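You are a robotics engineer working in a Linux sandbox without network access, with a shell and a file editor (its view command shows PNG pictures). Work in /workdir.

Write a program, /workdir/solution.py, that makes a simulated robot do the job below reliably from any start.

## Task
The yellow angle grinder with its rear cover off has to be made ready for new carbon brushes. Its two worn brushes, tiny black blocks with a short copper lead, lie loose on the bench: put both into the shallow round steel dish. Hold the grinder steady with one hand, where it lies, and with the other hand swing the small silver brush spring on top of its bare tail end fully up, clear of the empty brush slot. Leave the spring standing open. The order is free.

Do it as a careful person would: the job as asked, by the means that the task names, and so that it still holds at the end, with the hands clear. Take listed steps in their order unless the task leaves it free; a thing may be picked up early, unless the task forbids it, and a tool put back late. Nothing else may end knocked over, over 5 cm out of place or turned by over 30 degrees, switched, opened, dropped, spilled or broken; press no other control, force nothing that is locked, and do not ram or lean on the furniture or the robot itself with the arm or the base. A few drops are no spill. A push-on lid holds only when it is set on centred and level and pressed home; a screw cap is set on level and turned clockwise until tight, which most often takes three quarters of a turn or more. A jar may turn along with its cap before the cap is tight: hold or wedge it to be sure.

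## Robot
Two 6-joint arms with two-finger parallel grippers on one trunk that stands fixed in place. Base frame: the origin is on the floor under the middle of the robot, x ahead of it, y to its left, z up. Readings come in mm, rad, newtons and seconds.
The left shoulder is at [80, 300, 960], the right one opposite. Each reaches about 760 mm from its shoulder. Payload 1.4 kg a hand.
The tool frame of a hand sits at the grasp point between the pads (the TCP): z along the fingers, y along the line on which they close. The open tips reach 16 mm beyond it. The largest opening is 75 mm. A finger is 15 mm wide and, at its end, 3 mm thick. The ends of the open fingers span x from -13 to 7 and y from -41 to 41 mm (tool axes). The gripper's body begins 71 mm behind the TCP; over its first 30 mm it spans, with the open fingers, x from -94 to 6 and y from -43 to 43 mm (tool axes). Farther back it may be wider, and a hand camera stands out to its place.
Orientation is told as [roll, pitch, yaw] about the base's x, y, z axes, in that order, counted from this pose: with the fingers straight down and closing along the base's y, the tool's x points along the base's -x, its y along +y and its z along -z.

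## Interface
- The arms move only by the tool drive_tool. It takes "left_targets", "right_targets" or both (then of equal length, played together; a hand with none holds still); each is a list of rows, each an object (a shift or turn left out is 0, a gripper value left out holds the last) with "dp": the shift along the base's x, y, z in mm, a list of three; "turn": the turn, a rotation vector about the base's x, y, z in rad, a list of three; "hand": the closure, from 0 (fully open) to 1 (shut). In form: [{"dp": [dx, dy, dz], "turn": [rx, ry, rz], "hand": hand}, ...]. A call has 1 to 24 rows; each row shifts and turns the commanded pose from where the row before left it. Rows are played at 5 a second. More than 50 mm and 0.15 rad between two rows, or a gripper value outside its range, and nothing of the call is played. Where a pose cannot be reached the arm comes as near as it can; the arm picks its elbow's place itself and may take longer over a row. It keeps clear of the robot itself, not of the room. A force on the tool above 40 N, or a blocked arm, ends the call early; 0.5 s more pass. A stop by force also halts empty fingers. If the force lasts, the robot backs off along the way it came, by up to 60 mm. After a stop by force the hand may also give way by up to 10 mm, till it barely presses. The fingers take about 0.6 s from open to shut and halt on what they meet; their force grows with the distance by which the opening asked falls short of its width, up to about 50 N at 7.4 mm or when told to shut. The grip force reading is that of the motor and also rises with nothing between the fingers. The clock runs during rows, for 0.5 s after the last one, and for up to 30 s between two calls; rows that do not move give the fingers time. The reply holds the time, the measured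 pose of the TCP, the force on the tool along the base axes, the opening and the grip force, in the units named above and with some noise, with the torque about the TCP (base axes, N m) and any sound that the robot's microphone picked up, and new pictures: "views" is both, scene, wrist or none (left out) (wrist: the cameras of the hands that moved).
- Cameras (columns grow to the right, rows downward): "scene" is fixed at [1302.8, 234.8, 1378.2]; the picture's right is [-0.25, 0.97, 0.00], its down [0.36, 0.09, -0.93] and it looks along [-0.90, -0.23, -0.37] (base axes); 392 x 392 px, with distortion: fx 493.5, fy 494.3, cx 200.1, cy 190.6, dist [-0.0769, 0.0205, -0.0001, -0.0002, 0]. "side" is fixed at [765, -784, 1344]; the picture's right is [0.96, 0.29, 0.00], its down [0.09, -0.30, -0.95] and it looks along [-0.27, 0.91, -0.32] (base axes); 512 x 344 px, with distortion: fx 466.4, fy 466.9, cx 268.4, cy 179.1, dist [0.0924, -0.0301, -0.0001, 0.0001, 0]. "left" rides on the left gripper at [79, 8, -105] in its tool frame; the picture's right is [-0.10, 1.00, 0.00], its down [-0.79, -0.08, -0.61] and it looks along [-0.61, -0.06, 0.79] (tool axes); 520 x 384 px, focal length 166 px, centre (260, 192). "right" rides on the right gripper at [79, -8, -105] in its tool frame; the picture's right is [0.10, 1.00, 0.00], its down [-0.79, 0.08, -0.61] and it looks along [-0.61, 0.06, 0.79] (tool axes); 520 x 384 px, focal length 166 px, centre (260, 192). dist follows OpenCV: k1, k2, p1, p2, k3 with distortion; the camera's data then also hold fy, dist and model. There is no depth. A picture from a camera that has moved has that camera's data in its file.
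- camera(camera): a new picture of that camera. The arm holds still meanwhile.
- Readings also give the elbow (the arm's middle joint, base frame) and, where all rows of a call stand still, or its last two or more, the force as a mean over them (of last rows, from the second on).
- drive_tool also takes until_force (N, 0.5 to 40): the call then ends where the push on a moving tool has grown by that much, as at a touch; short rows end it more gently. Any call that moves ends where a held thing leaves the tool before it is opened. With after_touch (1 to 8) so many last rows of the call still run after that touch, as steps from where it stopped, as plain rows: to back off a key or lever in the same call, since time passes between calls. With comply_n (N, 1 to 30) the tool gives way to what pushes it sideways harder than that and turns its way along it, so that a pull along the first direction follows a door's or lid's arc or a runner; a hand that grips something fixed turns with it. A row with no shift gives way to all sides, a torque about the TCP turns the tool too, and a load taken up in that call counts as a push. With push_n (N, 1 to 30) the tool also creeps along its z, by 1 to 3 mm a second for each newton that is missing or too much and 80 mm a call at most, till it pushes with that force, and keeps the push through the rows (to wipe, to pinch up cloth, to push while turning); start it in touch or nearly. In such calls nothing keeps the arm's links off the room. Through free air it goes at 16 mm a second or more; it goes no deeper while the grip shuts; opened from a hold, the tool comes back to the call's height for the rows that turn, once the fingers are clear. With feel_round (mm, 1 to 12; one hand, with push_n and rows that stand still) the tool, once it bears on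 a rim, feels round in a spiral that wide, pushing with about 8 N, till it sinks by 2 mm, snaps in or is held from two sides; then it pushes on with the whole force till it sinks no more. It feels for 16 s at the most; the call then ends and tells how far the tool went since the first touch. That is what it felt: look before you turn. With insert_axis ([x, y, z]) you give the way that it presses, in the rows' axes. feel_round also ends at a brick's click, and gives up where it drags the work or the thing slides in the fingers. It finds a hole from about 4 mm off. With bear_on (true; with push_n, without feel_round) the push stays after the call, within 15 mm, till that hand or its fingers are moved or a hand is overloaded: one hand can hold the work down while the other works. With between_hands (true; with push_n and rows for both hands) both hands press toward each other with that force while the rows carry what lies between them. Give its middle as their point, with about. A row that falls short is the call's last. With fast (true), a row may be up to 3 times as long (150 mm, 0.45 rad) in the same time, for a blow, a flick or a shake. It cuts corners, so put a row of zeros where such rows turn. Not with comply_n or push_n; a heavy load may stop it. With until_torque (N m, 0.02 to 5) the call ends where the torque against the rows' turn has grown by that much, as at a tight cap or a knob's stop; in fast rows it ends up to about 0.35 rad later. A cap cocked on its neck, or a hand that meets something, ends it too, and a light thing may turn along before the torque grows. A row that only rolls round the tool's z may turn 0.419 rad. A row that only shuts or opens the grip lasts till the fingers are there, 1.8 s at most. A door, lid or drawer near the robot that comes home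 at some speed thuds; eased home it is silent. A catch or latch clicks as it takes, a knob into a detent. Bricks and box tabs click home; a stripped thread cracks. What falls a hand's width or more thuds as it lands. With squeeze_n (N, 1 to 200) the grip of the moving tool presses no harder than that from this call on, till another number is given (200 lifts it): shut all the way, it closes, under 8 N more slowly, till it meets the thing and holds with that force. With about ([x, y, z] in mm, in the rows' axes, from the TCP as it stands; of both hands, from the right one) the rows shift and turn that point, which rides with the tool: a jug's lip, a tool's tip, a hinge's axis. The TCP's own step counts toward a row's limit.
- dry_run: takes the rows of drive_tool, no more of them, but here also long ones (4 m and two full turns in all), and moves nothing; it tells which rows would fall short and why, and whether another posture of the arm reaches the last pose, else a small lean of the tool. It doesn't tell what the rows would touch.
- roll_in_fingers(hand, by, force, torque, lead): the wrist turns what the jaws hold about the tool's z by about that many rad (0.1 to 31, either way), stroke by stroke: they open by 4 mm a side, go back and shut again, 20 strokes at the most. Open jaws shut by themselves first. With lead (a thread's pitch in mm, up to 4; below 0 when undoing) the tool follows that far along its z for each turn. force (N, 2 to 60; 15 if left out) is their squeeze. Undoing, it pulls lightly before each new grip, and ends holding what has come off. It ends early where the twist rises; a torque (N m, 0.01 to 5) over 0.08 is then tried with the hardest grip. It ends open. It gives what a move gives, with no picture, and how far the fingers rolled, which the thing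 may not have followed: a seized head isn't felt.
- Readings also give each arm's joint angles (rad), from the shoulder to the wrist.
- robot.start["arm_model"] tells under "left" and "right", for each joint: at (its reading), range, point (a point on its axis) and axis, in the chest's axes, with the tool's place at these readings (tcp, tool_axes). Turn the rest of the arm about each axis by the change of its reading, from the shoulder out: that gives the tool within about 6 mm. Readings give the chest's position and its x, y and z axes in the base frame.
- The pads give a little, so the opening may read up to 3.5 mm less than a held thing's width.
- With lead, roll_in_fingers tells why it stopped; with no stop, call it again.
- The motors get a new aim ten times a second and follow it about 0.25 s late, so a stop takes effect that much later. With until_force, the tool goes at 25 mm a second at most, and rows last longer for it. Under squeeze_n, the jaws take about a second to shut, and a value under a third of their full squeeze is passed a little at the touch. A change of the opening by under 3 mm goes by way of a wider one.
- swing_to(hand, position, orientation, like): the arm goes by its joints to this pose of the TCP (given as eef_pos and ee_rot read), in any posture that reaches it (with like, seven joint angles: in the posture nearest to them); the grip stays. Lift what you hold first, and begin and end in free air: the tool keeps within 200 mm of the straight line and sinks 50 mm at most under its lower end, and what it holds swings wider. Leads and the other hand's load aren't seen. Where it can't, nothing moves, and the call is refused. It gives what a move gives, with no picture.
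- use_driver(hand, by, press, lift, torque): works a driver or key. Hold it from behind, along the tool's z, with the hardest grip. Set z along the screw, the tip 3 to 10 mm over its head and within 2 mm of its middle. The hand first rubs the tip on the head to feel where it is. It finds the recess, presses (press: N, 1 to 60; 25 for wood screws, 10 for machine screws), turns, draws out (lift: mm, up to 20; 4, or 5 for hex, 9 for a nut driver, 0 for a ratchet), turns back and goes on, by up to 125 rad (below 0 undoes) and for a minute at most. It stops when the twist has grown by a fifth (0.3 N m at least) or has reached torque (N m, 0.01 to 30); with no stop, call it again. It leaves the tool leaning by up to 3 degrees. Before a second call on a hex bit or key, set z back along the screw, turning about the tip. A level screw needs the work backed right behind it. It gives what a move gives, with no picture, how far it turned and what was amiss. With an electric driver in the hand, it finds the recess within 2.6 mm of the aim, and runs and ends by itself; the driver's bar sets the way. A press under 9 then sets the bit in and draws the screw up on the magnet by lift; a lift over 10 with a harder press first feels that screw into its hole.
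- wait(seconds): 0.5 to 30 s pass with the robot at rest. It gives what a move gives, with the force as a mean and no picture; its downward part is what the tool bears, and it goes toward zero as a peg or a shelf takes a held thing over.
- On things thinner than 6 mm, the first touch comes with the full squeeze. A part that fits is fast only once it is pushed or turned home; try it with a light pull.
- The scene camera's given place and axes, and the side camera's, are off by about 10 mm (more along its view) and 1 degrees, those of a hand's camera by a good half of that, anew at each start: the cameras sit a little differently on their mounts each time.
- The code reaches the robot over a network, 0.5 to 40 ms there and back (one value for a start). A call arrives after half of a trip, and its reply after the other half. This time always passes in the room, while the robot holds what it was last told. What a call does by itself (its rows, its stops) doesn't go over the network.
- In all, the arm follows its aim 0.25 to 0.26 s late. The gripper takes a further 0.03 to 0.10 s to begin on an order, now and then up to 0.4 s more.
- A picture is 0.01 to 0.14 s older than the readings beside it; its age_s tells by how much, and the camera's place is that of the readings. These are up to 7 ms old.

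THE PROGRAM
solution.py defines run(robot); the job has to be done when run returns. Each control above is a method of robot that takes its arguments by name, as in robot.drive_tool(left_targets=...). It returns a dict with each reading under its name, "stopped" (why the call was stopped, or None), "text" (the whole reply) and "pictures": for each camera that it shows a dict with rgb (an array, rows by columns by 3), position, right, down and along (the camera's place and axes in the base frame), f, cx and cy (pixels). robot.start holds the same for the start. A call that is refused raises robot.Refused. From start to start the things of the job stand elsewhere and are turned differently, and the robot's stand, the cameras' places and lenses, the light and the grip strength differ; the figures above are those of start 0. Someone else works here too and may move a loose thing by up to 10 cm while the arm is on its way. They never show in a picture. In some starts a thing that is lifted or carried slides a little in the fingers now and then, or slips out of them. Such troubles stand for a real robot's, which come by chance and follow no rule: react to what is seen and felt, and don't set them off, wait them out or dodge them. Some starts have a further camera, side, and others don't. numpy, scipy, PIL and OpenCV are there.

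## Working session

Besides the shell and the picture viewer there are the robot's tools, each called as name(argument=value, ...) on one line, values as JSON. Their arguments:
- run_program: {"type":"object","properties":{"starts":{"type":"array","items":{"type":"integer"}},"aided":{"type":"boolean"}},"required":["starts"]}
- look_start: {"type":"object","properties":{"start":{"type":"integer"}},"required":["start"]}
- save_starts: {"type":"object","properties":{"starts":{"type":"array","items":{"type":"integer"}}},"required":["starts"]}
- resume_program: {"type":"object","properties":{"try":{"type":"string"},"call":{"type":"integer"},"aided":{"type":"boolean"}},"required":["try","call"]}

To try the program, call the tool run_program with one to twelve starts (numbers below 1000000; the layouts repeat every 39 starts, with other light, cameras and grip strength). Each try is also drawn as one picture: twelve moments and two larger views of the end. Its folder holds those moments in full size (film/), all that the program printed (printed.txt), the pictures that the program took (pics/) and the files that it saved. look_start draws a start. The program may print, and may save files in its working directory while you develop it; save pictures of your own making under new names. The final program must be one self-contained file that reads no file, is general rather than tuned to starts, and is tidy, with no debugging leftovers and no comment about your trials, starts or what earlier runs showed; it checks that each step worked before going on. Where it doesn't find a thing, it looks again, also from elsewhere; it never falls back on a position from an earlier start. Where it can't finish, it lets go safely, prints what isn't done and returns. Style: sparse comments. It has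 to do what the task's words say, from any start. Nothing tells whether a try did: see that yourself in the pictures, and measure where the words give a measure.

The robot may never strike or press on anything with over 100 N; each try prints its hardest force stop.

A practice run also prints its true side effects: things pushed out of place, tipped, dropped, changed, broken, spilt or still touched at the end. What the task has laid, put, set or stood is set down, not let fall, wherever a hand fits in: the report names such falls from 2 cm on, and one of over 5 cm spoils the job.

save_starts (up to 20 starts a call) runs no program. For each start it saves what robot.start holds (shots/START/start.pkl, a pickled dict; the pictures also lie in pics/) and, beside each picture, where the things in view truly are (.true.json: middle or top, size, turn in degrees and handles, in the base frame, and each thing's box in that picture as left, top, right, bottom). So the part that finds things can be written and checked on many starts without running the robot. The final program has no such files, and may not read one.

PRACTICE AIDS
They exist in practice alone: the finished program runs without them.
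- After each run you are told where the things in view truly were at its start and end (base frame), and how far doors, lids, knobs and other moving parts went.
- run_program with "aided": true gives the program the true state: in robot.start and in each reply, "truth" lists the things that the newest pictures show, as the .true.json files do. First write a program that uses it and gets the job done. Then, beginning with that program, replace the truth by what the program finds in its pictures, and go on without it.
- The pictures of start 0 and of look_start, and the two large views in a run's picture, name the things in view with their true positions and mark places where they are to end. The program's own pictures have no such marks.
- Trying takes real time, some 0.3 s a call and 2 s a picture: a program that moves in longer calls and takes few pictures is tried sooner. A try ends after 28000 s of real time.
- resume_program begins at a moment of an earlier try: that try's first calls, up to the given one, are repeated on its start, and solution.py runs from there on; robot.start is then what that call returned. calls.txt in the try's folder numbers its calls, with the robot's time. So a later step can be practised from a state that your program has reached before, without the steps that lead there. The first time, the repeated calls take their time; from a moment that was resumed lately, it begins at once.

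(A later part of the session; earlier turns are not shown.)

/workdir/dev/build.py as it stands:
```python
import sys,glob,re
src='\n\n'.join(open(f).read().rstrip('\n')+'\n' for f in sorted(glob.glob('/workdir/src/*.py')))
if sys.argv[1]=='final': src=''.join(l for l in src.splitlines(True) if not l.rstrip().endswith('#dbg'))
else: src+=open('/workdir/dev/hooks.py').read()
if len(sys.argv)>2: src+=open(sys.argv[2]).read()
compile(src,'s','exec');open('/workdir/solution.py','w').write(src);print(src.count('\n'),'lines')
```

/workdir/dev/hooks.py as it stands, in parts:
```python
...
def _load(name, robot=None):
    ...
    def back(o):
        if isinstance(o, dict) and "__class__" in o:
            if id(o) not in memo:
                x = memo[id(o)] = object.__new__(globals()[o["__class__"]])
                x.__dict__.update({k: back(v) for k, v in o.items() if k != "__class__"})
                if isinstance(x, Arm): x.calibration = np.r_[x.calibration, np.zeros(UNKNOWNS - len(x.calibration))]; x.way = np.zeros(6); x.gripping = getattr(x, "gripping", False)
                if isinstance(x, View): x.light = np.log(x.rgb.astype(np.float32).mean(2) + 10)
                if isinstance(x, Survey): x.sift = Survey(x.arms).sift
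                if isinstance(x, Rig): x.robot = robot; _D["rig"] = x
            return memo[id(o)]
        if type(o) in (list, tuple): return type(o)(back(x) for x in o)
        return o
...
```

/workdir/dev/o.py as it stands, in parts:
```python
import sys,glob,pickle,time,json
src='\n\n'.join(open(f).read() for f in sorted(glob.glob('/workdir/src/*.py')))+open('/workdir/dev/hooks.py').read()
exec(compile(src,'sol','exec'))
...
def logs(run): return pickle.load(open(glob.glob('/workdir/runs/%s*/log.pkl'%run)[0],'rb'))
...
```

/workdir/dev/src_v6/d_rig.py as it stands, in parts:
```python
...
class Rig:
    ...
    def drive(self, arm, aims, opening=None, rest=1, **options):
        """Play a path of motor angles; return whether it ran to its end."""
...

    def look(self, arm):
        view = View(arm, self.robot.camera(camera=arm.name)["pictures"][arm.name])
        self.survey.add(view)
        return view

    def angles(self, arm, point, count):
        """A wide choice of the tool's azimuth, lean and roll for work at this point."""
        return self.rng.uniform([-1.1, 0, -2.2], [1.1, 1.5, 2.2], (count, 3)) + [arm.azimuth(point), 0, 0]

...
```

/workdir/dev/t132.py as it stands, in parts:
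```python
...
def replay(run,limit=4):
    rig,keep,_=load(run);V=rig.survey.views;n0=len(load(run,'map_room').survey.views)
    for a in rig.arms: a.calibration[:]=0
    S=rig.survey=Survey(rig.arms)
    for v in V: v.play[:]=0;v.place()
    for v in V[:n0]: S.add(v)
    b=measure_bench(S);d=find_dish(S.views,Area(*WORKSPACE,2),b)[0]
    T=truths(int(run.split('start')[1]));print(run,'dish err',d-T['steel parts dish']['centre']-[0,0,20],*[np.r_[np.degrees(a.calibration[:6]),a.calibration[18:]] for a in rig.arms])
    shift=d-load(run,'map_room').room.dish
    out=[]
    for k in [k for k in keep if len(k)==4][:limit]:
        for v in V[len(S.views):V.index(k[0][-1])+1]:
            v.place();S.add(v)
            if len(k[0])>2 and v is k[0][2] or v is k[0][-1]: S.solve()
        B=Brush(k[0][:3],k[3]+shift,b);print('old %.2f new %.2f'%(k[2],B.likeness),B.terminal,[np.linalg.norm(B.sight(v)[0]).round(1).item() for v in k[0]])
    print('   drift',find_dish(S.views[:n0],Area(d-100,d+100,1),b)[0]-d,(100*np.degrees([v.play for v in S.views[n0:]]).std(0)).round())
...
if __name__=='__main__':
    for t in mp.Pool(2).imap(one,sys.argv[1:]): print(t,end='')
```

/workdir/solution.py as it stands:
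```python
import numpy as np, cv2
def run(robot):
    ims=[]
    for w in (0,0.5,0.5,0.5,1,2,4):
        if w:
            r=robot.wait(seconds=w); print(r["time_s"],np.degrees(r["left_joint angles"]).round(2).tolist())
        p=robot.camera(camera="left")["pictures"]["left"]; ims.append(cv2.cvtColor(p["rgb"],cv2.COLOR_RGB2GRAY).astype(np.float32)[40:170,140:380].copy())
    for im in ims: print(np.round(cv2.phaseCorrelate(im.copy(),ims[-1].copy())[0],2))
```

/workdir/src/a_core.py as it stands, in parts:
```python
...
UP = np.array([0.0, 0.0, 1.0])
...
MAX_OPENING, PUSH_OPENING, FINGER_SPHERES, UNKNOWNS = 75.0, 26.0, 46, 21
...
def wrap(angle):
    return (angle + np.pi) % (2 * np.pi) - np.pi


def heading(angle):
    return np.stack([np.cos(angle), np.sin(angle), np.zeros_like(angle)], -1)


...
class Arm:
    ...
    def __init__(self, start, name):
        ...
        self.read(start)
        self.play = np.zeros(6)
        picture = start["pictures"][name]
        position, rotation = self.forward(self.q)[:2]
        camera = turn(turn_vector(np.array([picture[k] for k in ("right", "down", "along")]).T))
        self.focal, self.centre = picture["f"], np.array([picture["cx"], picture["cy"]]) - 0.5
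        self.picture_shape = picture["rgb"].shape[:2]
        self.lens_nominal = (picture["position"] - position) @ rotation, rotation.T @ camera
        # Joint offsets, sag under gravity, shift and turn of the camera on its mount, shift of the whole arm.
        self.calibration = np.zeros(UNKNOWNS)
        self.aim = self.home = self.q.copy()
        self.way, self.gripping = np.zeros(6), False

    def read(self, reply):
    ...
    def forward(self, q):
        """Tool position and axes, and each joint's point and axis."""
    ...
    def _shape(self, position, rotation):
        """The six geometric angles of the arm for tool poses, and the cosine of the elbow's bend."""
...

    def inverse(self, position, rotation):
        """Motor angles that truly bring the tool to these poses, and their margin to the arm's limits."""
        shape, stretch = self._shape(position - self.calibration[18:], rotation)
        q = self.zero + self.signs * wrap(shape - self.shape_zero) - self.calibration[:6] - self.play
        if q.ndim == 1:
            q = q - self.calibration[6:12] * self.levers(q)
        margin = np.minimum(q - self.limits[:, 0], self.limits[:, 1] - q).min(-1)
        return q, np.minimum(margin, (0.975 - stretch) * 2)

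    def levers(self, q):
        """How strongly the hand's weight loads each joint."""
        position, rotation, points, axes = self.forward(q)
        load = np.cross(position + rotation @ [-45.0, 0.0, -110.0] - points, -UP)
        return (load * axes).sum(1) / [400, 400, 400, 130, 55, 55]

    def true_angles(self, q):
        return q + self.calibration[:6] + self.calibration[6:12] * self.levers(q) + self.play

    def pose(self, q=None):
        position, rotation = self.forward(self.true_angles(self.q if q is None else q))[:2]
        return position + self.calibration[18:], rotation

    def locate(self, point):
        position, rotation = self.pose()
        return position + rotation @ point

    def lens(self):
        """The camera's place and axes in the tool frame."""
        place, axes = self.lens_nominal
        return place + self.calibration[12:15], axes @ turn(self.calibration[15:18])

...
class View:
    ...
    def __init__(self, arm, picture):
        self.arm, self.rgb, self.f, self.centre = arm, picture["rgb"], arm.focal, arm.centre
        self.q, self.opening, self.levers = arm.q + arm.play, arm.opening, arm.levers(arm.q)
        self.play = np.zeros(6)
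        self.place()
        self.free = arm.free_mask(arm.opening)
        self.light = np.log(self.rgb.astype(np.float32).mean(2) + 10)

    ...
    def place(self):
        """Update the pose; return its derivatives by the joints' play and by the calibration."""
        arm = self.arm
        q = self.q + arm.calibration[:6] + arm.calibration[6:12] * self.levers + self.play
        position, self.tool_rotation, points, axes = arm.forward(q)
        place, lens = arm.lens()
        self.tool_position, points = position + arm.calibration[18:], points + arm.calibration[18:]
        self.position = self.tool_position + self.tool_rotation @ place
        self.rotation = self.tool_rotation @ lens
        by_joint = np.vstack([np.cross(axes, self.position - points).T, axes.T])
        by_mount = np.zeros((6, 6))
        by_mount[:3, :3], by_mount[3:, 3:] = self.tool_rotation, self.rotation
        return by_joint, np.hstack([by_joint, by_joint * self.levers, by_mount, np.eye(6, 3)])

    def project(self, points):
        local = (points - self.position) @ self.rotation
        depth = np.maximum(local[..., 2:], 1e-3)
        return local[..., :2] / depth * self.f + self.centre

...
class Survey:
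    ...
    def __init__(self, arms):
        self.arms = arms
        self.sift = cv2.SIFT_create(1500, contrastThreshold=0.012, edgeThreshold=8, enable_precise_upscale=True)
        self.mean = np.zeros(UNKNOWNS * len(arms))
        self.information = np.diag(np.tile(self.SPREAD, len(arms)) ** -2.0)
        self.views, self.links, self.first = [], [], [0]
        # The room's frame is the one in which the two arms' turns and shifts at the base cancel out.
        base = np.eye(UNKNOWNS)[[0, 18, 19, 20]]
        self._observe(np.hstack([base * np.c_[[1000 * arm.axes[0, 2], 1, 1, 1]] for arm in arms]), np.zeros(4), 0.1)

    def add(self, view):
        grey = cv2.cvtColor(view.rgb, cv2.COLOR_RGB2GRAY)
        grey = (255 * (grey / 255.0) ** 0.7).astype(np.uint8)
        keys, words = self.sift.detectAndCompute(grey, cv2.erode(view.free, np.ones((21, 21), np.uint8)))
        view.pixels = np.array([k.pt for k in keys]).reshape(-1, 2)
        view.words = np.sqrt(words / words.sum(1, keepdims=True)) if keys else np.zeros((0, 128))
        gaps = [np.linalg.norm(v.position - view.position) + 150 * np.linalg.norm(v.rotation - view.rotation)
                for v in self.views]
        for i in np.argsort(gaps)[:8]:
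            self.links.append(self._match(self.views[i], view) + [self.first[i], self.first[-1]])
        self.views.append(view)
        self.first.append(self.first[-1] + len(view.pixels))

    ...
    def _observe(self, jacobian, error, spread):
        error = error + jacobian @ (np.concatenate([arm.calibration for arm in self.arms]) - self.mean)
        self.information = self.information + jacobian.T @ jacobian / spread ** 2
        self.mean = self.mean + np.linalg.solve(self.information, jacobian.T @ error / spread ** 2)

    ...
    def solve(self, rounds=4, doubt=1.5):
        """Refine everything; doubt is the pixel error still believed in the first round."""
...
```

resume_program(try="067_start441", call=286)

```text
start 441: the program ran to its end; ended at 503 s after 13 calls; force stops 9, the hardest at 40 N; side effects: parts dish was pushed out of place; picture: runs/069_start441/film.png
truly, at the start (base frame, mm): worn carbon brush middle [530.0, -139.0, 929.0], turned 105.0 degrees; steel parts dish middle [541.0, 90.0, 941.0], turned 97.0 degrees; used carbon brush middle [500.0, -76.0, 927.0], turned -90.0 degrees; angle grinder middle [381.0, 182.0, 959.0], turned 0.0 degrees; spindle lock button middle [370.0, 257.0, 1002.0], slid to -0.0 (shut 0.0, open 4.0); guard clamp lever middle [359.0, 321.0, 955.0], turned to -0.0 degrees (shut 0.0, open 70.0); worn grinding disc middle [380.0, 298.0, 938.0], turned -90.0 degrees; disc guard middle [390.0, 269.0, 940.0], turned to -0.0 degrees (shut -40.0, open 40.0); grinder switch middle [415.0, 171.0, 963.0], slid to -0.0 (shut 0.0, open 12.0); solder spool middle [359.0, 442.0, 938.0], turned -90.0 degrees; cover screw middle [369.0, -408.0, 923.0], turned -140.0 degrees; tape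 hook middle [453.0, 448.0, 937.0], slid to -0.0 (shut 0.0, open 48.0); tape measure middle [485.0, 431.0, 937.0], turned -87.0 degrees; blue lead middle [540.0, 316.0, 921.0], turned -76.0 degrees; spare switch middle [545.0, 390.0, 927.0], turned -80.0 degrees; rear cover middle [380.0, -241.0, 950.0], turned 1.0 degrees
truly, at the end (base frame, mm): worn carbon brush middle [532.0, -139.0, 929.0], turned 103.0 degrees; steel parts dish middle [481.0, -43.0, 941.0], turned 118.0 degrees; used carbon brush middle [514.0, -98.0, 927.0], turned -76.0 degrees; angle grinder middle [379.0, 183.0, 959.0], turned -4.0 degrees; grinder switch middle [412.0, 169.0, 963.0], slid to -0.0 (shut 0.0, open 12.0); brush box flap middle [599.0, 227.0, 936.0], turned to -0.0 degrees (shut 0.0, open 130.0); carbon brush box middle [599.0, 227.0, 928.0], turned -75.0 degrees; pin spanner middle [669.0, 57.0, 924.0], turned -84.0 degrees; solder offcut middle [426.0, -11.0, 921.0], turned -90.0 degrees; rear cover middle [378.0, -239.0, 950.0], turned 7.0 degrees; grinder cord middle [477.0, -329.0, 927.0]; blue lead middle [540.0, 316.0, 921.0], turned -76.0 degrees; disc guard middle [394.0, 268.0, 940.0], turned to -0.0 degrees (shut -40.0, open 40.0); grinder plug middle [590.0, -109.0, 933.0], turned -70.0 degrees; cover screw middle [369.0, -408.0, 923.0], turned -140.0 degrees; spindle lock button middle [373.0, 258.0, 1002.0], slid to -0.0 (shut 0.0, open 4.0)
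truly, parts that move: spindle lock button slides from 0 (shut) to 4 (open) mm: -0 at the start, -0 to -0 on the way, -0 at the end; guard clamp lever turns from 0 (shut) to 70 (open) degrees: -0 at the start, -0 to -0 on the way, -0 at the end; disc guard turns from -40 (shut) to 40 (open) degrees: -0 at the start, -0 to -0 on the way, -0 at the end; grinder switch slides from 0 (shut) to 12 (open) mm: -0 at the start, -0 to -0 on the way, -0 at the end; tape hook slides from 0 (shut) to 48 (open) mm: -0 at the start, -0 to -0 on the way, -0 at the end; brush box flap turns from 0 (shut) to 130 (open) degrees: -0 at the start, -0 to -0 on the way, -0 at the end; combination pliers handle turns from 0 (shut) to 32 (open) degrees: 0 at the start, 0 to 0 on the way, 0 at the end
492.4 [18.11, 66.98, 0.0, -0.4, 77.58, 73.11, 18.28]
493.4 [18.28, 68.93, 0.0, 0.97, 80.79, 73.63, 18.28]
494.4 [18.28, 68.93, 0.0, 0.97, 80.79, 73.68, 18.28]
495.9 [18.28, 68.93, 0.0, 0.92, 80.79, 73.68, 18.28]
498.5 [18.28, 68.98, 0.0, 0.92, 80.9, 73.8, 18.28]
503.0 [18.39, 68.98, 0.0, 0.8, 81.02, 73.91, 18.28]
[0.06 0.11]
[-0.44  0.32]
[-0.26  0.64]
[-0.22  0.52]
[-0.26  0.47]
[-0.08  0.34]
[0.  0.5]
```

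resume_program(try="067_start441", call=50)

```text
start 441: the program ran to its end; ended at 116 s after 13 calls; force stops 0; side effects: none; picture: runs/070_start441/film.png
truly, at the start (base frame, mm): worn carbon brush middle [530.0, -139.0, 929.0], turned 105.0 degrees; steel parts dish middle [541.0, 90.0, 941.0], turned 97.0 degrees; used carbon brush middle [500.0, -76.0, 927.0], turned -90.0 degrees; angle grinder middle [381.0, 182.0, 959.0], turned 0.0 degrees; spindle lock button middle [370.0, 257.0, 1002.0], slid to -0.0 (shut 0.0, open 4.0); guard clamp lever middle [359.0, 321.0, 955.0], turned to -0.0 degrees (shut 0.0, open 70.0); worn grinding disc middle [380.0, 298.0, 938.0], turned -90.0 degrees; disc guard middle [390.0, 269.0, 940.0], turned to -0.0 degrees (shut -40.0, open 40.0); grinder switch middle [415.0, 171.0, 963.0], slid to -0.0 (shut 0.0, open 12.0); solder spool middle [359.0, 442.0, 938.0], turned -90.0 degrees; cover screw middle [369.0, -408.0, 923.0], turned -140.0 degrees; tape hook middle [453.0, 448.0, 937.0], slid to -0.0 (shut 0.0, open 48.0); tape measure middle [485.0, 431.0, 937.0], turned -87.0 degrees; blue lead middle [540.0, 316.0, 921.0], turned -76.0 degrees; spare switch middle [545.0, 390.0, 927.0], turned -80.0 degrees; rear cover middle [380.0, -241.0, 950.0], turned 1.0 degrees
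truly, at the end (base frame, mm): worn carbon brush middle [530.0, -139.0, 929.0], turned 105.0 degrees; steel parts dish middle [541.0, 90.0, 941.0], turned 97.0 degrees; used carbon brush middle [500.0, -76.0, 927.0], turned -90.0 degrees; angle grinder middle [381.0, 182.0, 959.0], turned 0.0 degrees; grinder plug middle [590.0, -109.0, 933.0], turned -70.0 degrees; combination pliers handle middle [603.0, -216.0, 929.0], turned to 0.0 degrees (shut 0.0, open 32.0); combination pliers middle [618.0, -243.0, 929.0], turned 178.0 degrees; rear cover middle [380.0, -241.0, 950.0], turned 1.0 degrees; grinder cord middle [479.0, -331.0, 929.0]; cross-head screwdriver middle [369.0, -63.0, 928.0], turned -66.0 degrees; insulating tape middle [600.0, -320.0, 929.0], turned -90.0 degrees; pin spanner middle [669.0, 57.0, 924.0], turned -84.0 degrees; cover screw middle [369.0, -408.0, 923.0], turned -140.0 degrees; steel rod middle [503.0, -457.0, 923.0], turned -96.0 degrees; new grinding disc middle [775.0, 10.0, 921.0], turned -50.0 degrees; wire brush middle [800.0, -250.0, 940.0], turned -88.0 degrees
truly, parts that move: spindle lock button slides from 0 (shut) to 4 (open) mm: -0 at the start, -0 to -0 on the way, -0 at the end; guard clamp lever turns from 0 (shut) to 70 (open) degrees: -0 at the start, -0 to -0 on the way, -0 at the end; disc guard turns from -40 (shut) to 40 (open) degrees: -0 at the start, -0 to -0 on the way, -0 at the end; grinder switch slides from 0 (shut) to 12 (open) mm: -0 at the start, -0 to -0 on the way, -0 at the end; tape hook slides from 0 (shut) to 48 (open) mm: -0 at the start, -0 to -0 on the way, -0 at the end; brush box flap turns from 0 (shut) to 130 (open) degrees: -0 at the start, -0 to -0 on the way, -0 at the end; combination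 pliers handle turns from 0 (shut) to 32 (open) degrees: 0 at the start, 0 to 0 on the way, 0 at the end
105.1 [53.4, 54.77, 0.0, 35.29, 23.89, 125.48, -30.48]
106.1 [53.4, 54.77, 0.0, 35.29, 23.89, 125.48, -30.48]
107.2 [53.4, 54.77, 0.0, 35.18, 23.89, 125.48, -30.48]
108.7 [53.4, 54.77, 0.0, 35.18, 23.89, 125.48, -30.48]
111.2 [53.4, 54.77, 0.0, 35.18, 23.89, 125.48, -30.48]
115.7 [53.4, 54.89, 0.0, 35.12, 24.01, 125.48, -30.48]
[-18.58  -7.41]
[ 0.08 -0.16]
[ 0.03 -0.04]
[ 0.02 -0.03]
[0.07 0.09]
[0.14 0.27]
[0.  0.5]
```

```bash
cd /workdir; python - <<'E'
def sub(p,a,b):
    s=open(p).read();assert s.count(a)==1,(p,a,s.count(a));open(p,'w').write(s.replace(a,b))
p='src/a_core.py'
s=open(p).read()
sub(p,s[s.index("    def inverse(self"):s.index("    def locate(self")],'''    def inverse(self, position, rotation):
        """Motor angles that truly bring the tool to these poses (roughly, if many), and their margin to the limits."""
        shift = self.calibration[18:]
        shape, stretch = self._shape(position - shift, rotation)
        q = self.zero + self.signs * wrap(shape - self.shape_zero) - self.calibration[:6] - self.play
        if q.ndim == 1:
            wanted = self.zero + self.signs * wrap(self._shape(position, rotation)[0] - self.shape_zero)
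            for _ in range(6):
                q = q + np.clip(0.85 * (wanted - self.true_angles(q)), -0.04, 0.04)
        # The larger the shift, the sooner a straightening arm becomes erratic.
        straightest = np.minimum(0.975, 1 - np.abs(heading(shape[..., 0]) @ shift) / 160)
        margin = np.minimum(q - self.limits[:, 0], self.limits[:, 1] - q).min(-1)
        return q, np.minimum(margin, (straightest - stretch) * 2)

    def errors(self, q):
        """What each unknown of the calibration adds to these motor angles."""
        position, rotation, points, axes = self.forward(q)
        load = np.cross(position + rotation @ [-45.0, 0.0, -110.0] - points, -UP)
        sag = (load * axes).sum(1) / [400, 400, 400, 130, 55, 55]
        jacobian = np.hstack([np.cross(axes, position - points), 300 * axes])
        shift = jacobian @ np.linalg.solve(jacobian.T @ jacobian + 64 * np.eye(6), np.eye(6, 3))
        return np.hstack([np.eye(6), np.diag(sag), np.zeros((6, 6)), shift])

    def true_angles(self, q):
        return q + self.errors(q) @ self.calibration + self.play

    def pose(self, q=None):
        return self.forward(self.true_angles(self.q if q is None else q))[:2]

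''')
sub(p,"shift of the whole arm.","shift of the hand.")
sub(p,"self.q, self.opening, self.levers = arm.q + arm.play, arm.opening, arm.levers(arm.q)","self.q, self.opening, self.errors = arm.q + arm.play, arm.opening, arm.errors(arm.q)")
s=open(p).read()
sub(p,s[s.index("        q = self.q + arm.calibration[:6]"):s.index("    def project(")],'''        self.tool_position, self.tool_rotation, points, axes = arm.forward(self.q + self.errors @ arm.calibration + self.play)
        place, lens = arm.lens()
        self.position = self.tool_position + self.tool_rotation @ place
        self.rotation = self.tool_rotation @ lens
        by_joint = np.vstack([np.cross(axes, self.position - points).T, axes.T])
        by_calibration = by_joint @ self.errors
        by_calibration[:3, 12:15], by_calibration[3:, 15:18] = self.tool_rotation, self.rotation
        return by_joint, by_calibration

''')
s=open(p).read()
sub(p,s[s.index("        # The room's frame is the one"):s.index("    def add(self, view)")],'''        # The errors cancel out at the fingertips where they start, and between the two arms' first joints.
        for k, arm in enumerate(arms):
            position, _, points, axes = arm.forward(arm.q)
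            by_calibration = np.cross(axes, position - points).T @ arm.errors(arm.q)
            self._observe(np.kron(np.eye(len(arms))[k], by_calibration), np.zeros(3), 4)
        self._observe(np.hstack([np.eye(1, UNKNOWNS) * arm.axes[0, 2] for arm in arms]), np.zeros(1), 1e-4)

''')
p='src/d_rig.py'
sub(p,'''    def look(self, arm):
''','''    def look(self, arm):
        """Take a picture once the arm has come to rest."""
        for _ in range(4):
            before = arm.q
            self.drive(arm, [])
            if np.abs(arm.q - before).max() < 0.006:
                break
''')
p='dev/hooks.py'
sub(p,"if isinstance(x, View): x.light","if isinstance(x, View) and not hasattr(x, 'errors'): x.errors = x.arm.errors(x.q)\n                if isinstance(x, View): x.light")
E
grep -n "levers" src/*.py; cd dev; python - <<'E'
s=open('t132.py').read()
s=s.replace("    for a in rig.arms: a.calibration[:]=0\n","    for a in rig.arms: a.calibration[:]=0;a.read(logs(run)[0][0])\n")
s=s.replace("mp.Pool(2).imap(one,sys.argv[1:])","map(one,sys.argv[1:])").replace("limit=4","limit=2")
open('t132.py','w').write(s)
E
(OMP_NUM_THREADS=1 timeout 550 python t132.py 067_start402 067_start363 067_start330 066_start318 066_start322 > o1.txt &  OMP_NUM_THREADS=1 timeout 550 python t132.py 066_start313 066_start315 066_start317 067_start325 067_start327 067_start328 > o2.txt; wait); cat o1.txt o2.txt
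```

```text
067_start402 dish err [-5.  -6.   0.7] [-0.3 -0.3  0.2 -0.7 -0.6  2.4 -8.8 -5.2  2. ] [-0.3  0.1 -0.2  8.2 -1.   0.7 30.  -2.3 -5.6]
[0.51 bulk 0.01 copper 0.20 block 1.00] gold 0.49 old 0.05 new 0.51 [500.2 -85.9 928.4] [0.4, 0.2, 0.9, 0.7, 1.2]
[0.42 bulk 0.26 copper 0.19 block 0.98] gold 0.47 old 0.14 new 0.03 [ 526.5 -137.5  929.8] [0.0, 0.6, 0.2, 0.4, 0.6]
   drift [ 5.  4. -6.] [ 8.  3.  2.  8.  9. 12.]
067_start363 dish err [-5.  -2.  -0.5] [ -0.3   0.1   0.1  -0.9  -0.6   2.5 -10.2  -3.8   3.6] [-0.3 -0.1 -0.1  8.1 -1.   0.5 30.2  0.1 -5.2]
[0.64 bulk 0.00 copper 0.25 block 1.00] gold 0.53 old 0.03 new 0.64 [495.1 -91.3 930.6] [0.9, 1.2, 0.6, 0.7, 0.6]
[0.50 bulk 0.46 copper 0.06 block 1.00] gold 0.51 old 0.00 new 0.00 [547.7 358.6 924.7] [0.2, 0.7, 1.5]
   drift [ 2. -5. -2.] [ 5.  2.  2.  3.  5. 13.]
067_start330 dish err [-4. -3. -2.] [ 0.5 -0.2 -0.   0.9  1.1 -0.3  0.8 -3.3 -0.2] [ 0.5 -0.1  0.4  0.5  2.2  0.  -2.2 -7.   1.2]
[0.52 bulk 0.01 copper 0.23 block 1.00] gold 0.40 old 0.53 new 0.52 [ 647.2 -135.1  928.9] [0.5, 0.2, 0.4]
[0.60 bulk 0.62 copper 0.06 block 1.00] gold 0.53 old 0.00 new 0.00 [691.7 312.8 925.4] [1.0, 0.8, 0.1]
   drift [-2. -2. -2.] [4. 1. 1. 4. 7. 9.]
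066_start318 dish err [-4.   0.  -2.8] [ 0.2  0.1 -0.1  2.8  0.1  0.6  8.8 -0.3 -1.2] [ 0.2  0.1  0.2  0.  -0.1 -1.  -2.1  0.8  1.6]
[0.70 bulk 0.02 copper 0.23 block 1.00] gold 0.46 old 0.69 new 0.70 [ 647.  -179.9  929.3] [0.3, 0.1, 0.2]
[0.59 bulk 0.52 copper 0.04 block 1.00] gold 0.46 old 0.00 new 0.00 [694.8 269.6 925.5] [0.4, 1.4, 1.0]
   drift [0. 2. 0.] [5. 2. 2. 2. 6. 6.]
066_start322 dish err [-6.  -5.  -0.4] [-0.1 -0.1  0.2 -0.1 -1.9 -2.7 -2.5 -8.6  1.3] [-0.1 -0.1  0.4  3.9 -0.3  0.5 13.2 -7.4 -0.7]
[0.66 bulk 0.02 copper 0.23 block 1.00] gold 0.49 old 0.64 new 0.66 [496.6 -88.2 929.8] [0.1, 0.1, 1.0]
[0.60 bulk 0.04 copper 0.25 block 0.96] gold 0.48 old 0.59 new 0.60 [543.7 -59.2 930.4] [0.3, 0.2, 0.1]
   drift [ 2.  1. -2.] [5. 3. 3. 5. 6. 9.]
066_start313 dish err [-1.   2.  -1.9] [  0.1  -0.   -0.3  -1.8   1.9   2.8 -11.9   7.6   0.5] [ 0.1 -0.2 -0.3  0.6 -1.1  2.3  1.9  9.2 -1.6]
[0.66 bulk 0.00 copper 0.26 block 1.00] gold 0.53 old 0.64 new 0.66 [ 650.3 -128.4  929.6] [0.7, 0.4, 0.1]
[0.55 bulk 0.02 copper 0.30 block 1.00] gold 0.48 old 0.55 new 0.55 [663.5 -67.8 929.7] [0.1, 0.1, 0.4]
   drift [ 3.  0. -2.] [6. 1. 1. 3. 7. 7.]
066_start315 dish err [ 1.   3.  -1.8] [  0.5  -0.2   0.   -4.    1.7  -2.7 -14.4   6.5   3.2] [ 0.5 -0.6  0.3 -0.9  2.1 -0.7 -2.5 -1.   0.1]
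[0.72 bulk 0.01 copper 0.26 block 1.00] gold 0.52 old 0.67 new 0.72 [ 547.1 -130.8  930.5] [0.0, 0.5, 0.3]
[0.60 bulk 0.01 copper 0.32 block 1.00] gold 0.48 old 0.55 new 0.60 [ 578.3 -132.6  930.6] [0.1, 0.4, 0.1]
   drift [-3. -2.  0.] [2. 1. 1. 3. 6. 4.]
066_start317 dish err [-2.  1.  1.] [ 0.1 -0.2 -0.2 -1.6  1.5  3.4 -9.1  7.   0.9] [ 0.1 -0.2  0.2  0.5 -1.1  0.9  3.8  9.   2.1]
[0.69 bulk 0.03 copper 0.16 block 1.00] gold 0.41 old 0.69 new 0.69 [ 649.1 -127.6  931.3] [0.1, 0.5, 0.2]
[0.53 bulk 0.06 copper 0.24 block 1.00] gold 0.47 old 0.52 new 0.53 [ 601.1 -125.7  931.2] [0.3, 0.3, 0.1]
   drift [ 1.  2. -2.] [3. 1. 2. 3. 5. 6.]Traceback (most recent call last):
  File "/workdir/dev/t132.py", line 25, in <module>
    for t in map(one,sys.argv[1:]): print(t,end='')
             ~~~^^^^^^^^^^^^^^^^^^
  File "/workdir/dev/t132.py", line 22, in one
    with contextlib.redirect_stdout(o): replay(run)
                                        ~~~~~~^^^^^
  File "/workdir/dev/t132.py", line 5, in replay
    rig,keep,_=load(run);V=rig.survey.views;n0=len(load(run,'map_room').survey.views)
               ~~~~^^^^^
  File "/workdir/dev/o.py", line 4, in <lambda>
    load=lambda run,name='end':_load(glob.glob('/workdir/runs/%s*/%s.pkl'%(run,name))[0])
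                                     ~~~~~~~~~~~~~~~~~~~~~~~~~~~~~~~~~~~~~~~~~~~~~~~~^^^
IndexError: list index out of range
```

```bash
cd /workdir; python dev/build.py dev
```

```text
1741 lines
```

run_program(starts=[480,333,350,341])

```text
start 480: the program ran to its end; ended at 457 s after 284 calls; force stops 0; side effects: none; picture: runs/071_start480/film.png
truly, at the start (base frame, mm): worn carbon brush middle [530.0, -139.0, 929.0], turned 105.0 degrees; steel parts dish middle [541.0, 90.0, 941.0], turned 97.0 degrees; used carbon brush middle [500.0, -76.0, 927.0], turned -90.0 degrees; angle grinder middle [381.0, 182.0, 959.0], turned 0.0 degrees; spindle lock button middle [370.0, 257.0, 1002.0], slid to -0.0 (shut 0.0, open 4.0); guard clamp lever middle [359.0, 321.0, 955.0], turned to -0.0 degrees (shut 0.0, open 70.0); worn grinding disc middle [380.0, 298.0, 938.0], turned -90.0 degrees; disc guard middle [390.0, 269.0, 940.0], turned to -0.0 degrees (shut -40.0, open 40.0); grinder switch middle [415.0, 171.0, 963.0], slid to -0.0 (shut 0.0, open 12.0); solder spool middle [359.0, 442.0, 938.0], turned -90.0 degrees; tape hook middle [453.0, 448.0, 937.0], slid to -0.0 (shut 0.0, open 48.0); tape measure middle [485.0, 431.0, 937.0], turned -87.0 degrees; blue lead middle [540.0, 316.0, 921.0], turned -76.0 degrees; spare switch middle [545.0, 390.0, 927.0], turned -80.0 degrees; rear cover middle [380.0, -241.0, 950.0], turned 1.0 degrees; steel rod middle [503.0, -457.0, 923.0], turned -96.0 degrees
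truly, at the end (base frame, mm): worn carbon brush middle [543.0, 44.0, 939.0], turned -13.0 degrees; steel parts dish middle [541.0, 90.0, 941.0], turned 97.0 degrees; used carbon brush middle [544.0, 99.0, 941.0], turned -53.0 degrees; angle grinder middle [381.0, 182.0, 959.0], turned 1.0 degrees; spindle lock button middle [370.0, 257.0, 1002.0], slid to -0.0 (shut 0.0, open 4.0); disc guard middle [390.0, 269.0, 940.0], turned to -0.0 degrees (shut -40.0, open 40.0); worn grinding disc middle [379.0, 297.0, 938.0], turned -89.0 degrees; rear cover middle [380.0, -240.0, 950.0], turned 2.0 degrees; grinder switch middle [416.0, 171.0, 963.0], slid to -0.0 (shut 0.0, open 12.0); grinder cord middle [479.0, -330.0, 928.0]; blue lead middle [540.0, 316.0, 921.0], turned -76.0 degrees; spare switch rocker middle [534.0, 388.0, 927.0], turned to -10.0 degrees (shut -10.0, open 10.0); tape measure middle [485.0, 431.0, 937.0], turned -87.0 degrees; spare switch middle [545.0, 390.0, 927.0], turned -80.0 degrees; tape hook middle [453.0, 448.0, 937.0], slid to -0.0 (shut 0.0, open 48.0); cover screw middle [369.0, -408.0, 923.0], turned -140.0 degrees
truly, parts that move: spindle lock button slides from 0 (shut) to 4 (open) mm: -0 at the start, -0 to -0 on the way, -0 at the end; guard clamp lever turns from 0 (shut) to 70 (open) degrees: -0 at the start, -0 to -0 on the way, -0 at the end; disc guard turns from -40 (shut) to 40 (open) degrees: -0 at the start, -0 to -0 on the way, -0 at the end; grinder switch slides from 0 (shut) to 12 (open) mm: -0 at the start, -0 to -0 on the way, -0 at the end; tape hook slides from 0 (shut) to 48 (open) mm: -0 at the start, -0 to -0 on the way, -0 at the end; brush box flap turns from 0 (shut) to 130 (open) degrees: -0 at the start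, -0 to -0 on the way, -0 at the end; upper brush spring turns from 0 (shut) to 80 (open) degrees: 0 at the start, 0 to 80 on the way, 80 at the end; spare switch rocker turns from -10 (shut) to 10 (open) degrees: -10 at the start, -10 to -10 on the way, -10 at the end
drags 0 leads 2 pinches 2 shut 5.3 4.0 releases 1 hold 53.4 pushes 19 watch 6 81 81
[call 163: stopped in row 1 (right hand): the held thing left the tool

start 333: the program ran to its end; ended at 544 s after 335 calls; force stops 0; side effects: none; picture: runs/071_start333/film.png
truly, at the start (base frame, mm): worn carbon brush middle [790.0, -69.0, 927.0], turned -113.0 degrees; steel parts dish middle [715.0, 30.0, 941.0], turned -90.0 degrees; used carbon brush middle [700.0, -126.0, 927.0], turned -90.0 degrees; angle grinder middle [581.0, 132.0, 959.0], turned 0.0 degrees; guard clamp lever middle [559.0, 271.0, 955.0], turned to -0.0 degrees (shut 0.0, open 70.0); solder spool middle [559.0, 392.0, 938.0], turned -90.0 degrees; rear cover middle [580.0, -291.0, 950.0], turned 1.0 degrees; worn grinding disc middle [580.0, 248.0, 938.0], turned -90.0 degrees; disc guard middle [590.0, 219.0, 940.0], turned to -0.0 degrees (shut -40.0, open 40.0); spindle lock button middle [570.0, 207.0, 1002.0], slid to -0.0 (shut 0.0, open 4.0); cover screw middle [569.0, -458.0, 923.0], turned -140.0 degrees; cross-head screwdriver middle [569.0, -113.0, 928.0], turned -66.0 degrees; grinder switch middle [615.0, 121.0, 963.0], slid to -0.0 (shut 0.0, open 12.0); grinder cord middle [679.0, -381.0, 929.0]; tape measure middle [685.0, 381.0, 937.0], turned -87.0 degrees; soldering gun middle [637.0, 607.0, 936.0], turned -103.0 degrees
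truly, at the end (base frame, mm): worn carbon brush middle [735.0, 3.0, 937.0], turned -68.0 degrees; steel parts dish middle [716.0, 31.0, 941.0], turned -89.0 degrees; used carbon brush middle [721.0, 41.0, 937.0], turned 45.0 degrees; angle grinder middle [582.0, 132.0, 959.0], turned 1.0 degrees; spindle lock button middle [570.0, 206.0, 1002.0], slid to -0.0 (shut 0.0, open 4.0); guard clamp lever middle [558.0, 270.0, 955.0], turned to -0.0 degrees (shut 0.0, open 70.0); rear cover middle [580.0, -289.0, 950.0], turned 5.0 degrees; solder spool middle [559.0, 392.0, 938.0], turned -90.0 degrees; worn grinding disc middle [579.0, 247.0, 938.0], turned -89.0 degrees; disc guard middle [590.0, 218.0, 940.0], turned to 0.0 degrees (shut -40.0, open 40.0); cross-head screwdriver middle [569.0, -112.0, 928.0], turned -67.0 degrees; tape lock slider middle [649.0, 384.0, 937.0], slid to 0.0 (shut 0.0, open 6.0); tape hook middle [653.0, 398.0, 937.0], slid to -0.0 (shut 0.0, open 48.0); grinder switch middle [616.0, 121.0, 963.0], slid to -0.0 (shut 0.0, open 12.0); grinder cord middle [680.0, -380.0, 928.0]; tape measure middle [685.0, 381.0, 937.0], turned -87.0 degrees
truly, parts that move: guard clamp lever turns from 0 (shut) to 70 (open) degrees: -0 at the start, -0 to -0 on the way, -0 at the end; disc guard turns from -40 (shut) to 40 (open) degrees: -0 at the start, -0 to -0 on the way, 0 at the end; spindle lock button slides from 0 (shut) to 4 (open) mm: -0 at the start, -0 to -0 on the way, -0 at the end; grinder switch slides from 0 (shut) to 12 (open) mm: -0 at the start, -0 to -0 on the way, -0 at the end; tape lock slider slides from 0 (shut) to 6 (open) mm: 0 at the start, 0 to 0 on the way, 0 at the end; tape hook slides from 0 (shut) to 48 (open) mm: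 -0 at the start, -0 to -0 on the way, -0 at the end; spare switch rocker turns from -10 (shut) to 10 (open) degrees: -10 at the start, -10 to -10 on the way, -10 at the end; brush box flap turns from 0 (shut) to 130 (open) degrees: -0 at the start, -0 to -0 on the way, -0 at the end
drags 0 leads 5 pinches 2 shut 6.6 3.5 releases 2 hold 58.4 pushes 19 watch 6 79 79

start 350: the program ran to its end; ended at 480 s after 299 calls; force stops 0; side effects: none; picture: runs/071_start350/film.png
truly, at the start (base frame, mm): worn carbon brush middle [736.0, -42.0, 927.0], turned 112.0 degrees; steel parts dish middle [675.0, 55.0, 941.0], turned 180.0 degrees; used carbon brush middle [650.0, -126.0, 927.0], turned -90.0 degrees; angle grinder middle [531.0, 132.0, 959.0], turned 0.0 degrees; guard clamp lever middle [509.0, 271.0, 955.0], turned to -0.0 degrees (shut 0.0, open 70.0); solder spool middle [509.0, 392.0, 938.0], turned -90.0 degrees; rear cover middle [530.0, -291.0, 950.0], turned 1.0 degrees; worn grinding disc middle [530.0, 248.0, 938.0], turned -90.0 degrees; disc guard middle [540.0, 219.0, 940.0], turned to -0.0 degrees (shut -40.0, open 40.0); spindle lock button middle [520.0, 207.0, 1002.0], slid to -0.0 (shut 0.0, open 4.0); cover screw middle [519.0, -458.0, 923.0], turned -140.0 degrees; cross-head screwdriver middle [519.0, -113.0, 928.0], turned -66.0 degrees; tape hook middle [603.0, 398.0, 937.0], slid to -0.0 (shut 0.0, open 48.0); grinder switch middle [565.0, 121.0, 963.0], slid to -0.0 (shut 0.0, open 12.0); grinder cord middle [629.0, -381.0, 929.0]; tape measure middle [635.0, 381.0, 937.0], turned -87.0 degrees
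truly, at the end (base frame, mm): worn carbon brush middle [708.0, 29.0, 937.0], turned -142.0 degrees; steel parts dish middle [675.0, 55.0, 941.0], turned 179.0 degrees; used carbon brush middle [705.0, 66.0, 937.0], turned -142.0 degrees; angle grinder middle [531.0, 132.0, 959.0], turned 1.0 degrees; spindle lock button middle [520.0, 207.0, 1002.0], slid to -0.0 (shut 0.0, open 4.0); rear cover middle [530.0, -290.0, 950.0], turned 2.0 degrees; guard clamp lever middle [509.0, 271.0, 955.0], turned to -0.0 degrees (shut 0.0, open 70.0); worn grinding disc middle [530.0, 247.0, 938.0], turned -90.0 degrees; solder spool middle [509.0, 392.0, 938.0], turned -90.0 degrees; disc guard middle [540.0, 219.0, 940.0], turned to -0.0 degrees (shut -40.0, open 40.0); cross-head screwdriver middle [519.0, -112.0, 928.0], turned -67.0 degrees; tape lock slider middle [599.0, 384.0, 937.0], slid to 0.0 (shut 0.0, open 6.0); tape hook middle [603.0, 398.0, 937.0], slid to -0.0 (shut 0.0, open 48.0); grinder switch middle [566.0, 121.0, 963.0], slid to -0.0 (shut 0.0, open 12.0); grinder cord middle [629.0, -380.0, 928.0]; tape measure middle [635.0, 381.0, 937.0], turned -87.0 degrees
truly, parts that move: guard clamp lever turns from 0 (shut) to 70 (open) degrees: -0 at the start, -0 to -0 on the way, -0 at the end; disc guard turns from -40 (shut) to 40 (open) degrees: -0 at the start, -0 to -0 on the way, -0 at the end; spindle lock button slides from 0 (shut) to 4 (open) mm: -0 at the start, -0 to -0 on the way, -0 at the end; tape hook slides from 0 (shut) to 48 (open) mm: -0 at the start, -0 to -0 on the way, -0 at the end; grinder switch slides from 0 (shut) to 12 (open) mm: -0 at the start, -0 to -0 on the way, -0 at the end; tape lock slider slides from 0 (shut) to 6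 (open) mm: 0 at the start, 0 to 0 on the way, 0 at the end; brush box flap turns from 0 (shut) to 130 (open) degrees: -0 at the start, -0 to -0 on the way, -0 at the end; spare switch rocker turns from -10 (shut) to 10 (open) degrees: -10 at the start, -10 to -10 on the way, -10 at the end
drags 0 leads 2 pinches 2 shut 6.4 3.6 releases 2 hold 57.1 pushes 23 watch 4 80 78

start 341: the program ran to its end; ended at 457 s after 274 calls; force stops 0; side effects: none; picture: runs/071_start341/film.png
truly, at the start (base frame, mm): worn carbon brush middle [727.0, -88.0, 927.0], turned -156.0 degrees; steel parts dish middle [683.0, 46.0, 941.0], turned -8.0 degrees; used carbon brush middle [650.0, -126.0, 927.0], turned -90.0 degrees; angle grinder middle [531.0, 132.0, 959.0], turned 0.0 degrees; guard clamp lever middle [509.0, 271.0, 955.0], turned to -0.0 degrees (shut 0.0, open 70.0); solder spool middle [509.0, 392.0, 938.0], turned -90.0 degrees; worn grinding disc middle [530.0, 248.0, 938.0], turned -90.0 degrees; rear cover middle [530.0, -291.0, 950.0], turned 1.0 degrees; disc guard middle [540.0, 219.0, 940.0], turned to -0.0 degrees (shut -40.0, open 40.0); spindle lock button middle [520.0, 207.0, 1002.0], slid to -0.0 (shut 0.0, open 4.0); cover screw middle [519.0, -458.0, 923.0], turned -140.0 degrees; cross-head screwdriver middle [519.0, -113.0, 928.0], turned -66.0 degrees; tape lock slider middle [599.0, 384.0, 937.0], slid to 0.0 (shut 0.0, open 6.0); tape hook middle [603.0, 398.0, 937.0], slid to -0.0 (shut 0.0, open 48.0); grinder switch middle [565.0, 121.0, 963.0], slid to -0.0 (shut 0.0, open 12.0); grinder cord middle [629.0, -381.0, 929.0]
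truly, at the end (base frame, mm): worn carbon brush middle [693.0, 13.0, 937.0], turned -138.0 degrees; steel parts dish middle [683.0, 45.0, 941.0], turned -9.0 degrees; used carbon brush middle [691.0, 53.0, 941.0], turned -107.0 degrees; angle grinder middle [532.0, 133.0, 959.0], turned 2.0 degrees; spindle lock button middle [519.0, 207.0, 1002.0], slid to -0.0 (shut 0.0, open 4.0); guard clamp lever middle [507.0, 271.0, 955.0], turned to -0.0 degrees (shut 0.0, open 70.0); rear cover middle [530.0, -290.0, 950.0], turned 2.0 degrees; worn grinding disc middle [529.0, 248.0, 938.0], turned -89.0 degrees; solder spool middle [509.0, 392.0, 938.0], turned -90.0 degrees; disc guard middle [539.0, 219.0, 940.0], turned to -0.0 degrees (shut -40.0, open 40.0); cross-head screwdriver middle [519.0, -113.0, 929.0], turned -67.0 degrees; tape lock slider middle [599.0, 384.0, 937.0], slid to 0.0 (shut 0.0, open 6.0); grinder switch middle [567.0, 122.0, 963.0], slid to -0.0 (shut 0.0, open 12.0); tape hook middle [603.0, 398.0, 937.0], slid to -0.0 (shut 0.0, open 48.0); grinder cord middle [630.0, -380.0, 929.0]; tape measure middle [635.0, 381.0, 937.0], turned -87.0 degrees
truly, parts that move: guard clamp lever turns from 0 (shut) to 70 (open) degrees: -0 at the start, -0 to -0 on the way, -0 at the end; disc guard turns from -40 (shut) to 40 (open) degrees: -0 at the start, -0 to -0 on the way, -0 at the end; spindle lock button slides from 0 (shut) to 4 (open) mm: -0 at the start, -0 to -0 on the way, -0 at the end; tape lock slider slides from 0 (shut) to 6 (open) mm: 0 at the start, 0 to 0 on the way, 0 at the end; tape hook slides from 0 (shut) to 48 (open) mm: -0 at the start, -0 to -0 on the way, -0 at the end; grinder switch slides from 0 (shut) to 12 (open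) mm: -0 at the start, -0 to -0 on the way, -0 at the end; brush box flap turns from 0 (shut) to 130 (open) degrees: -0 at the start, -0 to -0 on the way, -0 at the end; spare switch rocker turns from -10 (shut) to 10 (open) degrees: -10 at the start, -10 to -10 on the way, -10 at the end
drags 0 leads 2 pinches 2 shut 4.1 6.5 releases 2 hold 55.5 pushes 17 watch 7 83 83
[call 206: reach] above 0.26 [-3.3 -1.6  0.   0. ] hold [-4.3  0.1 -1.
[call 256: reach] watch [ 2.9  0.2 -0.1  0. ] 0.94 83 0.53
```

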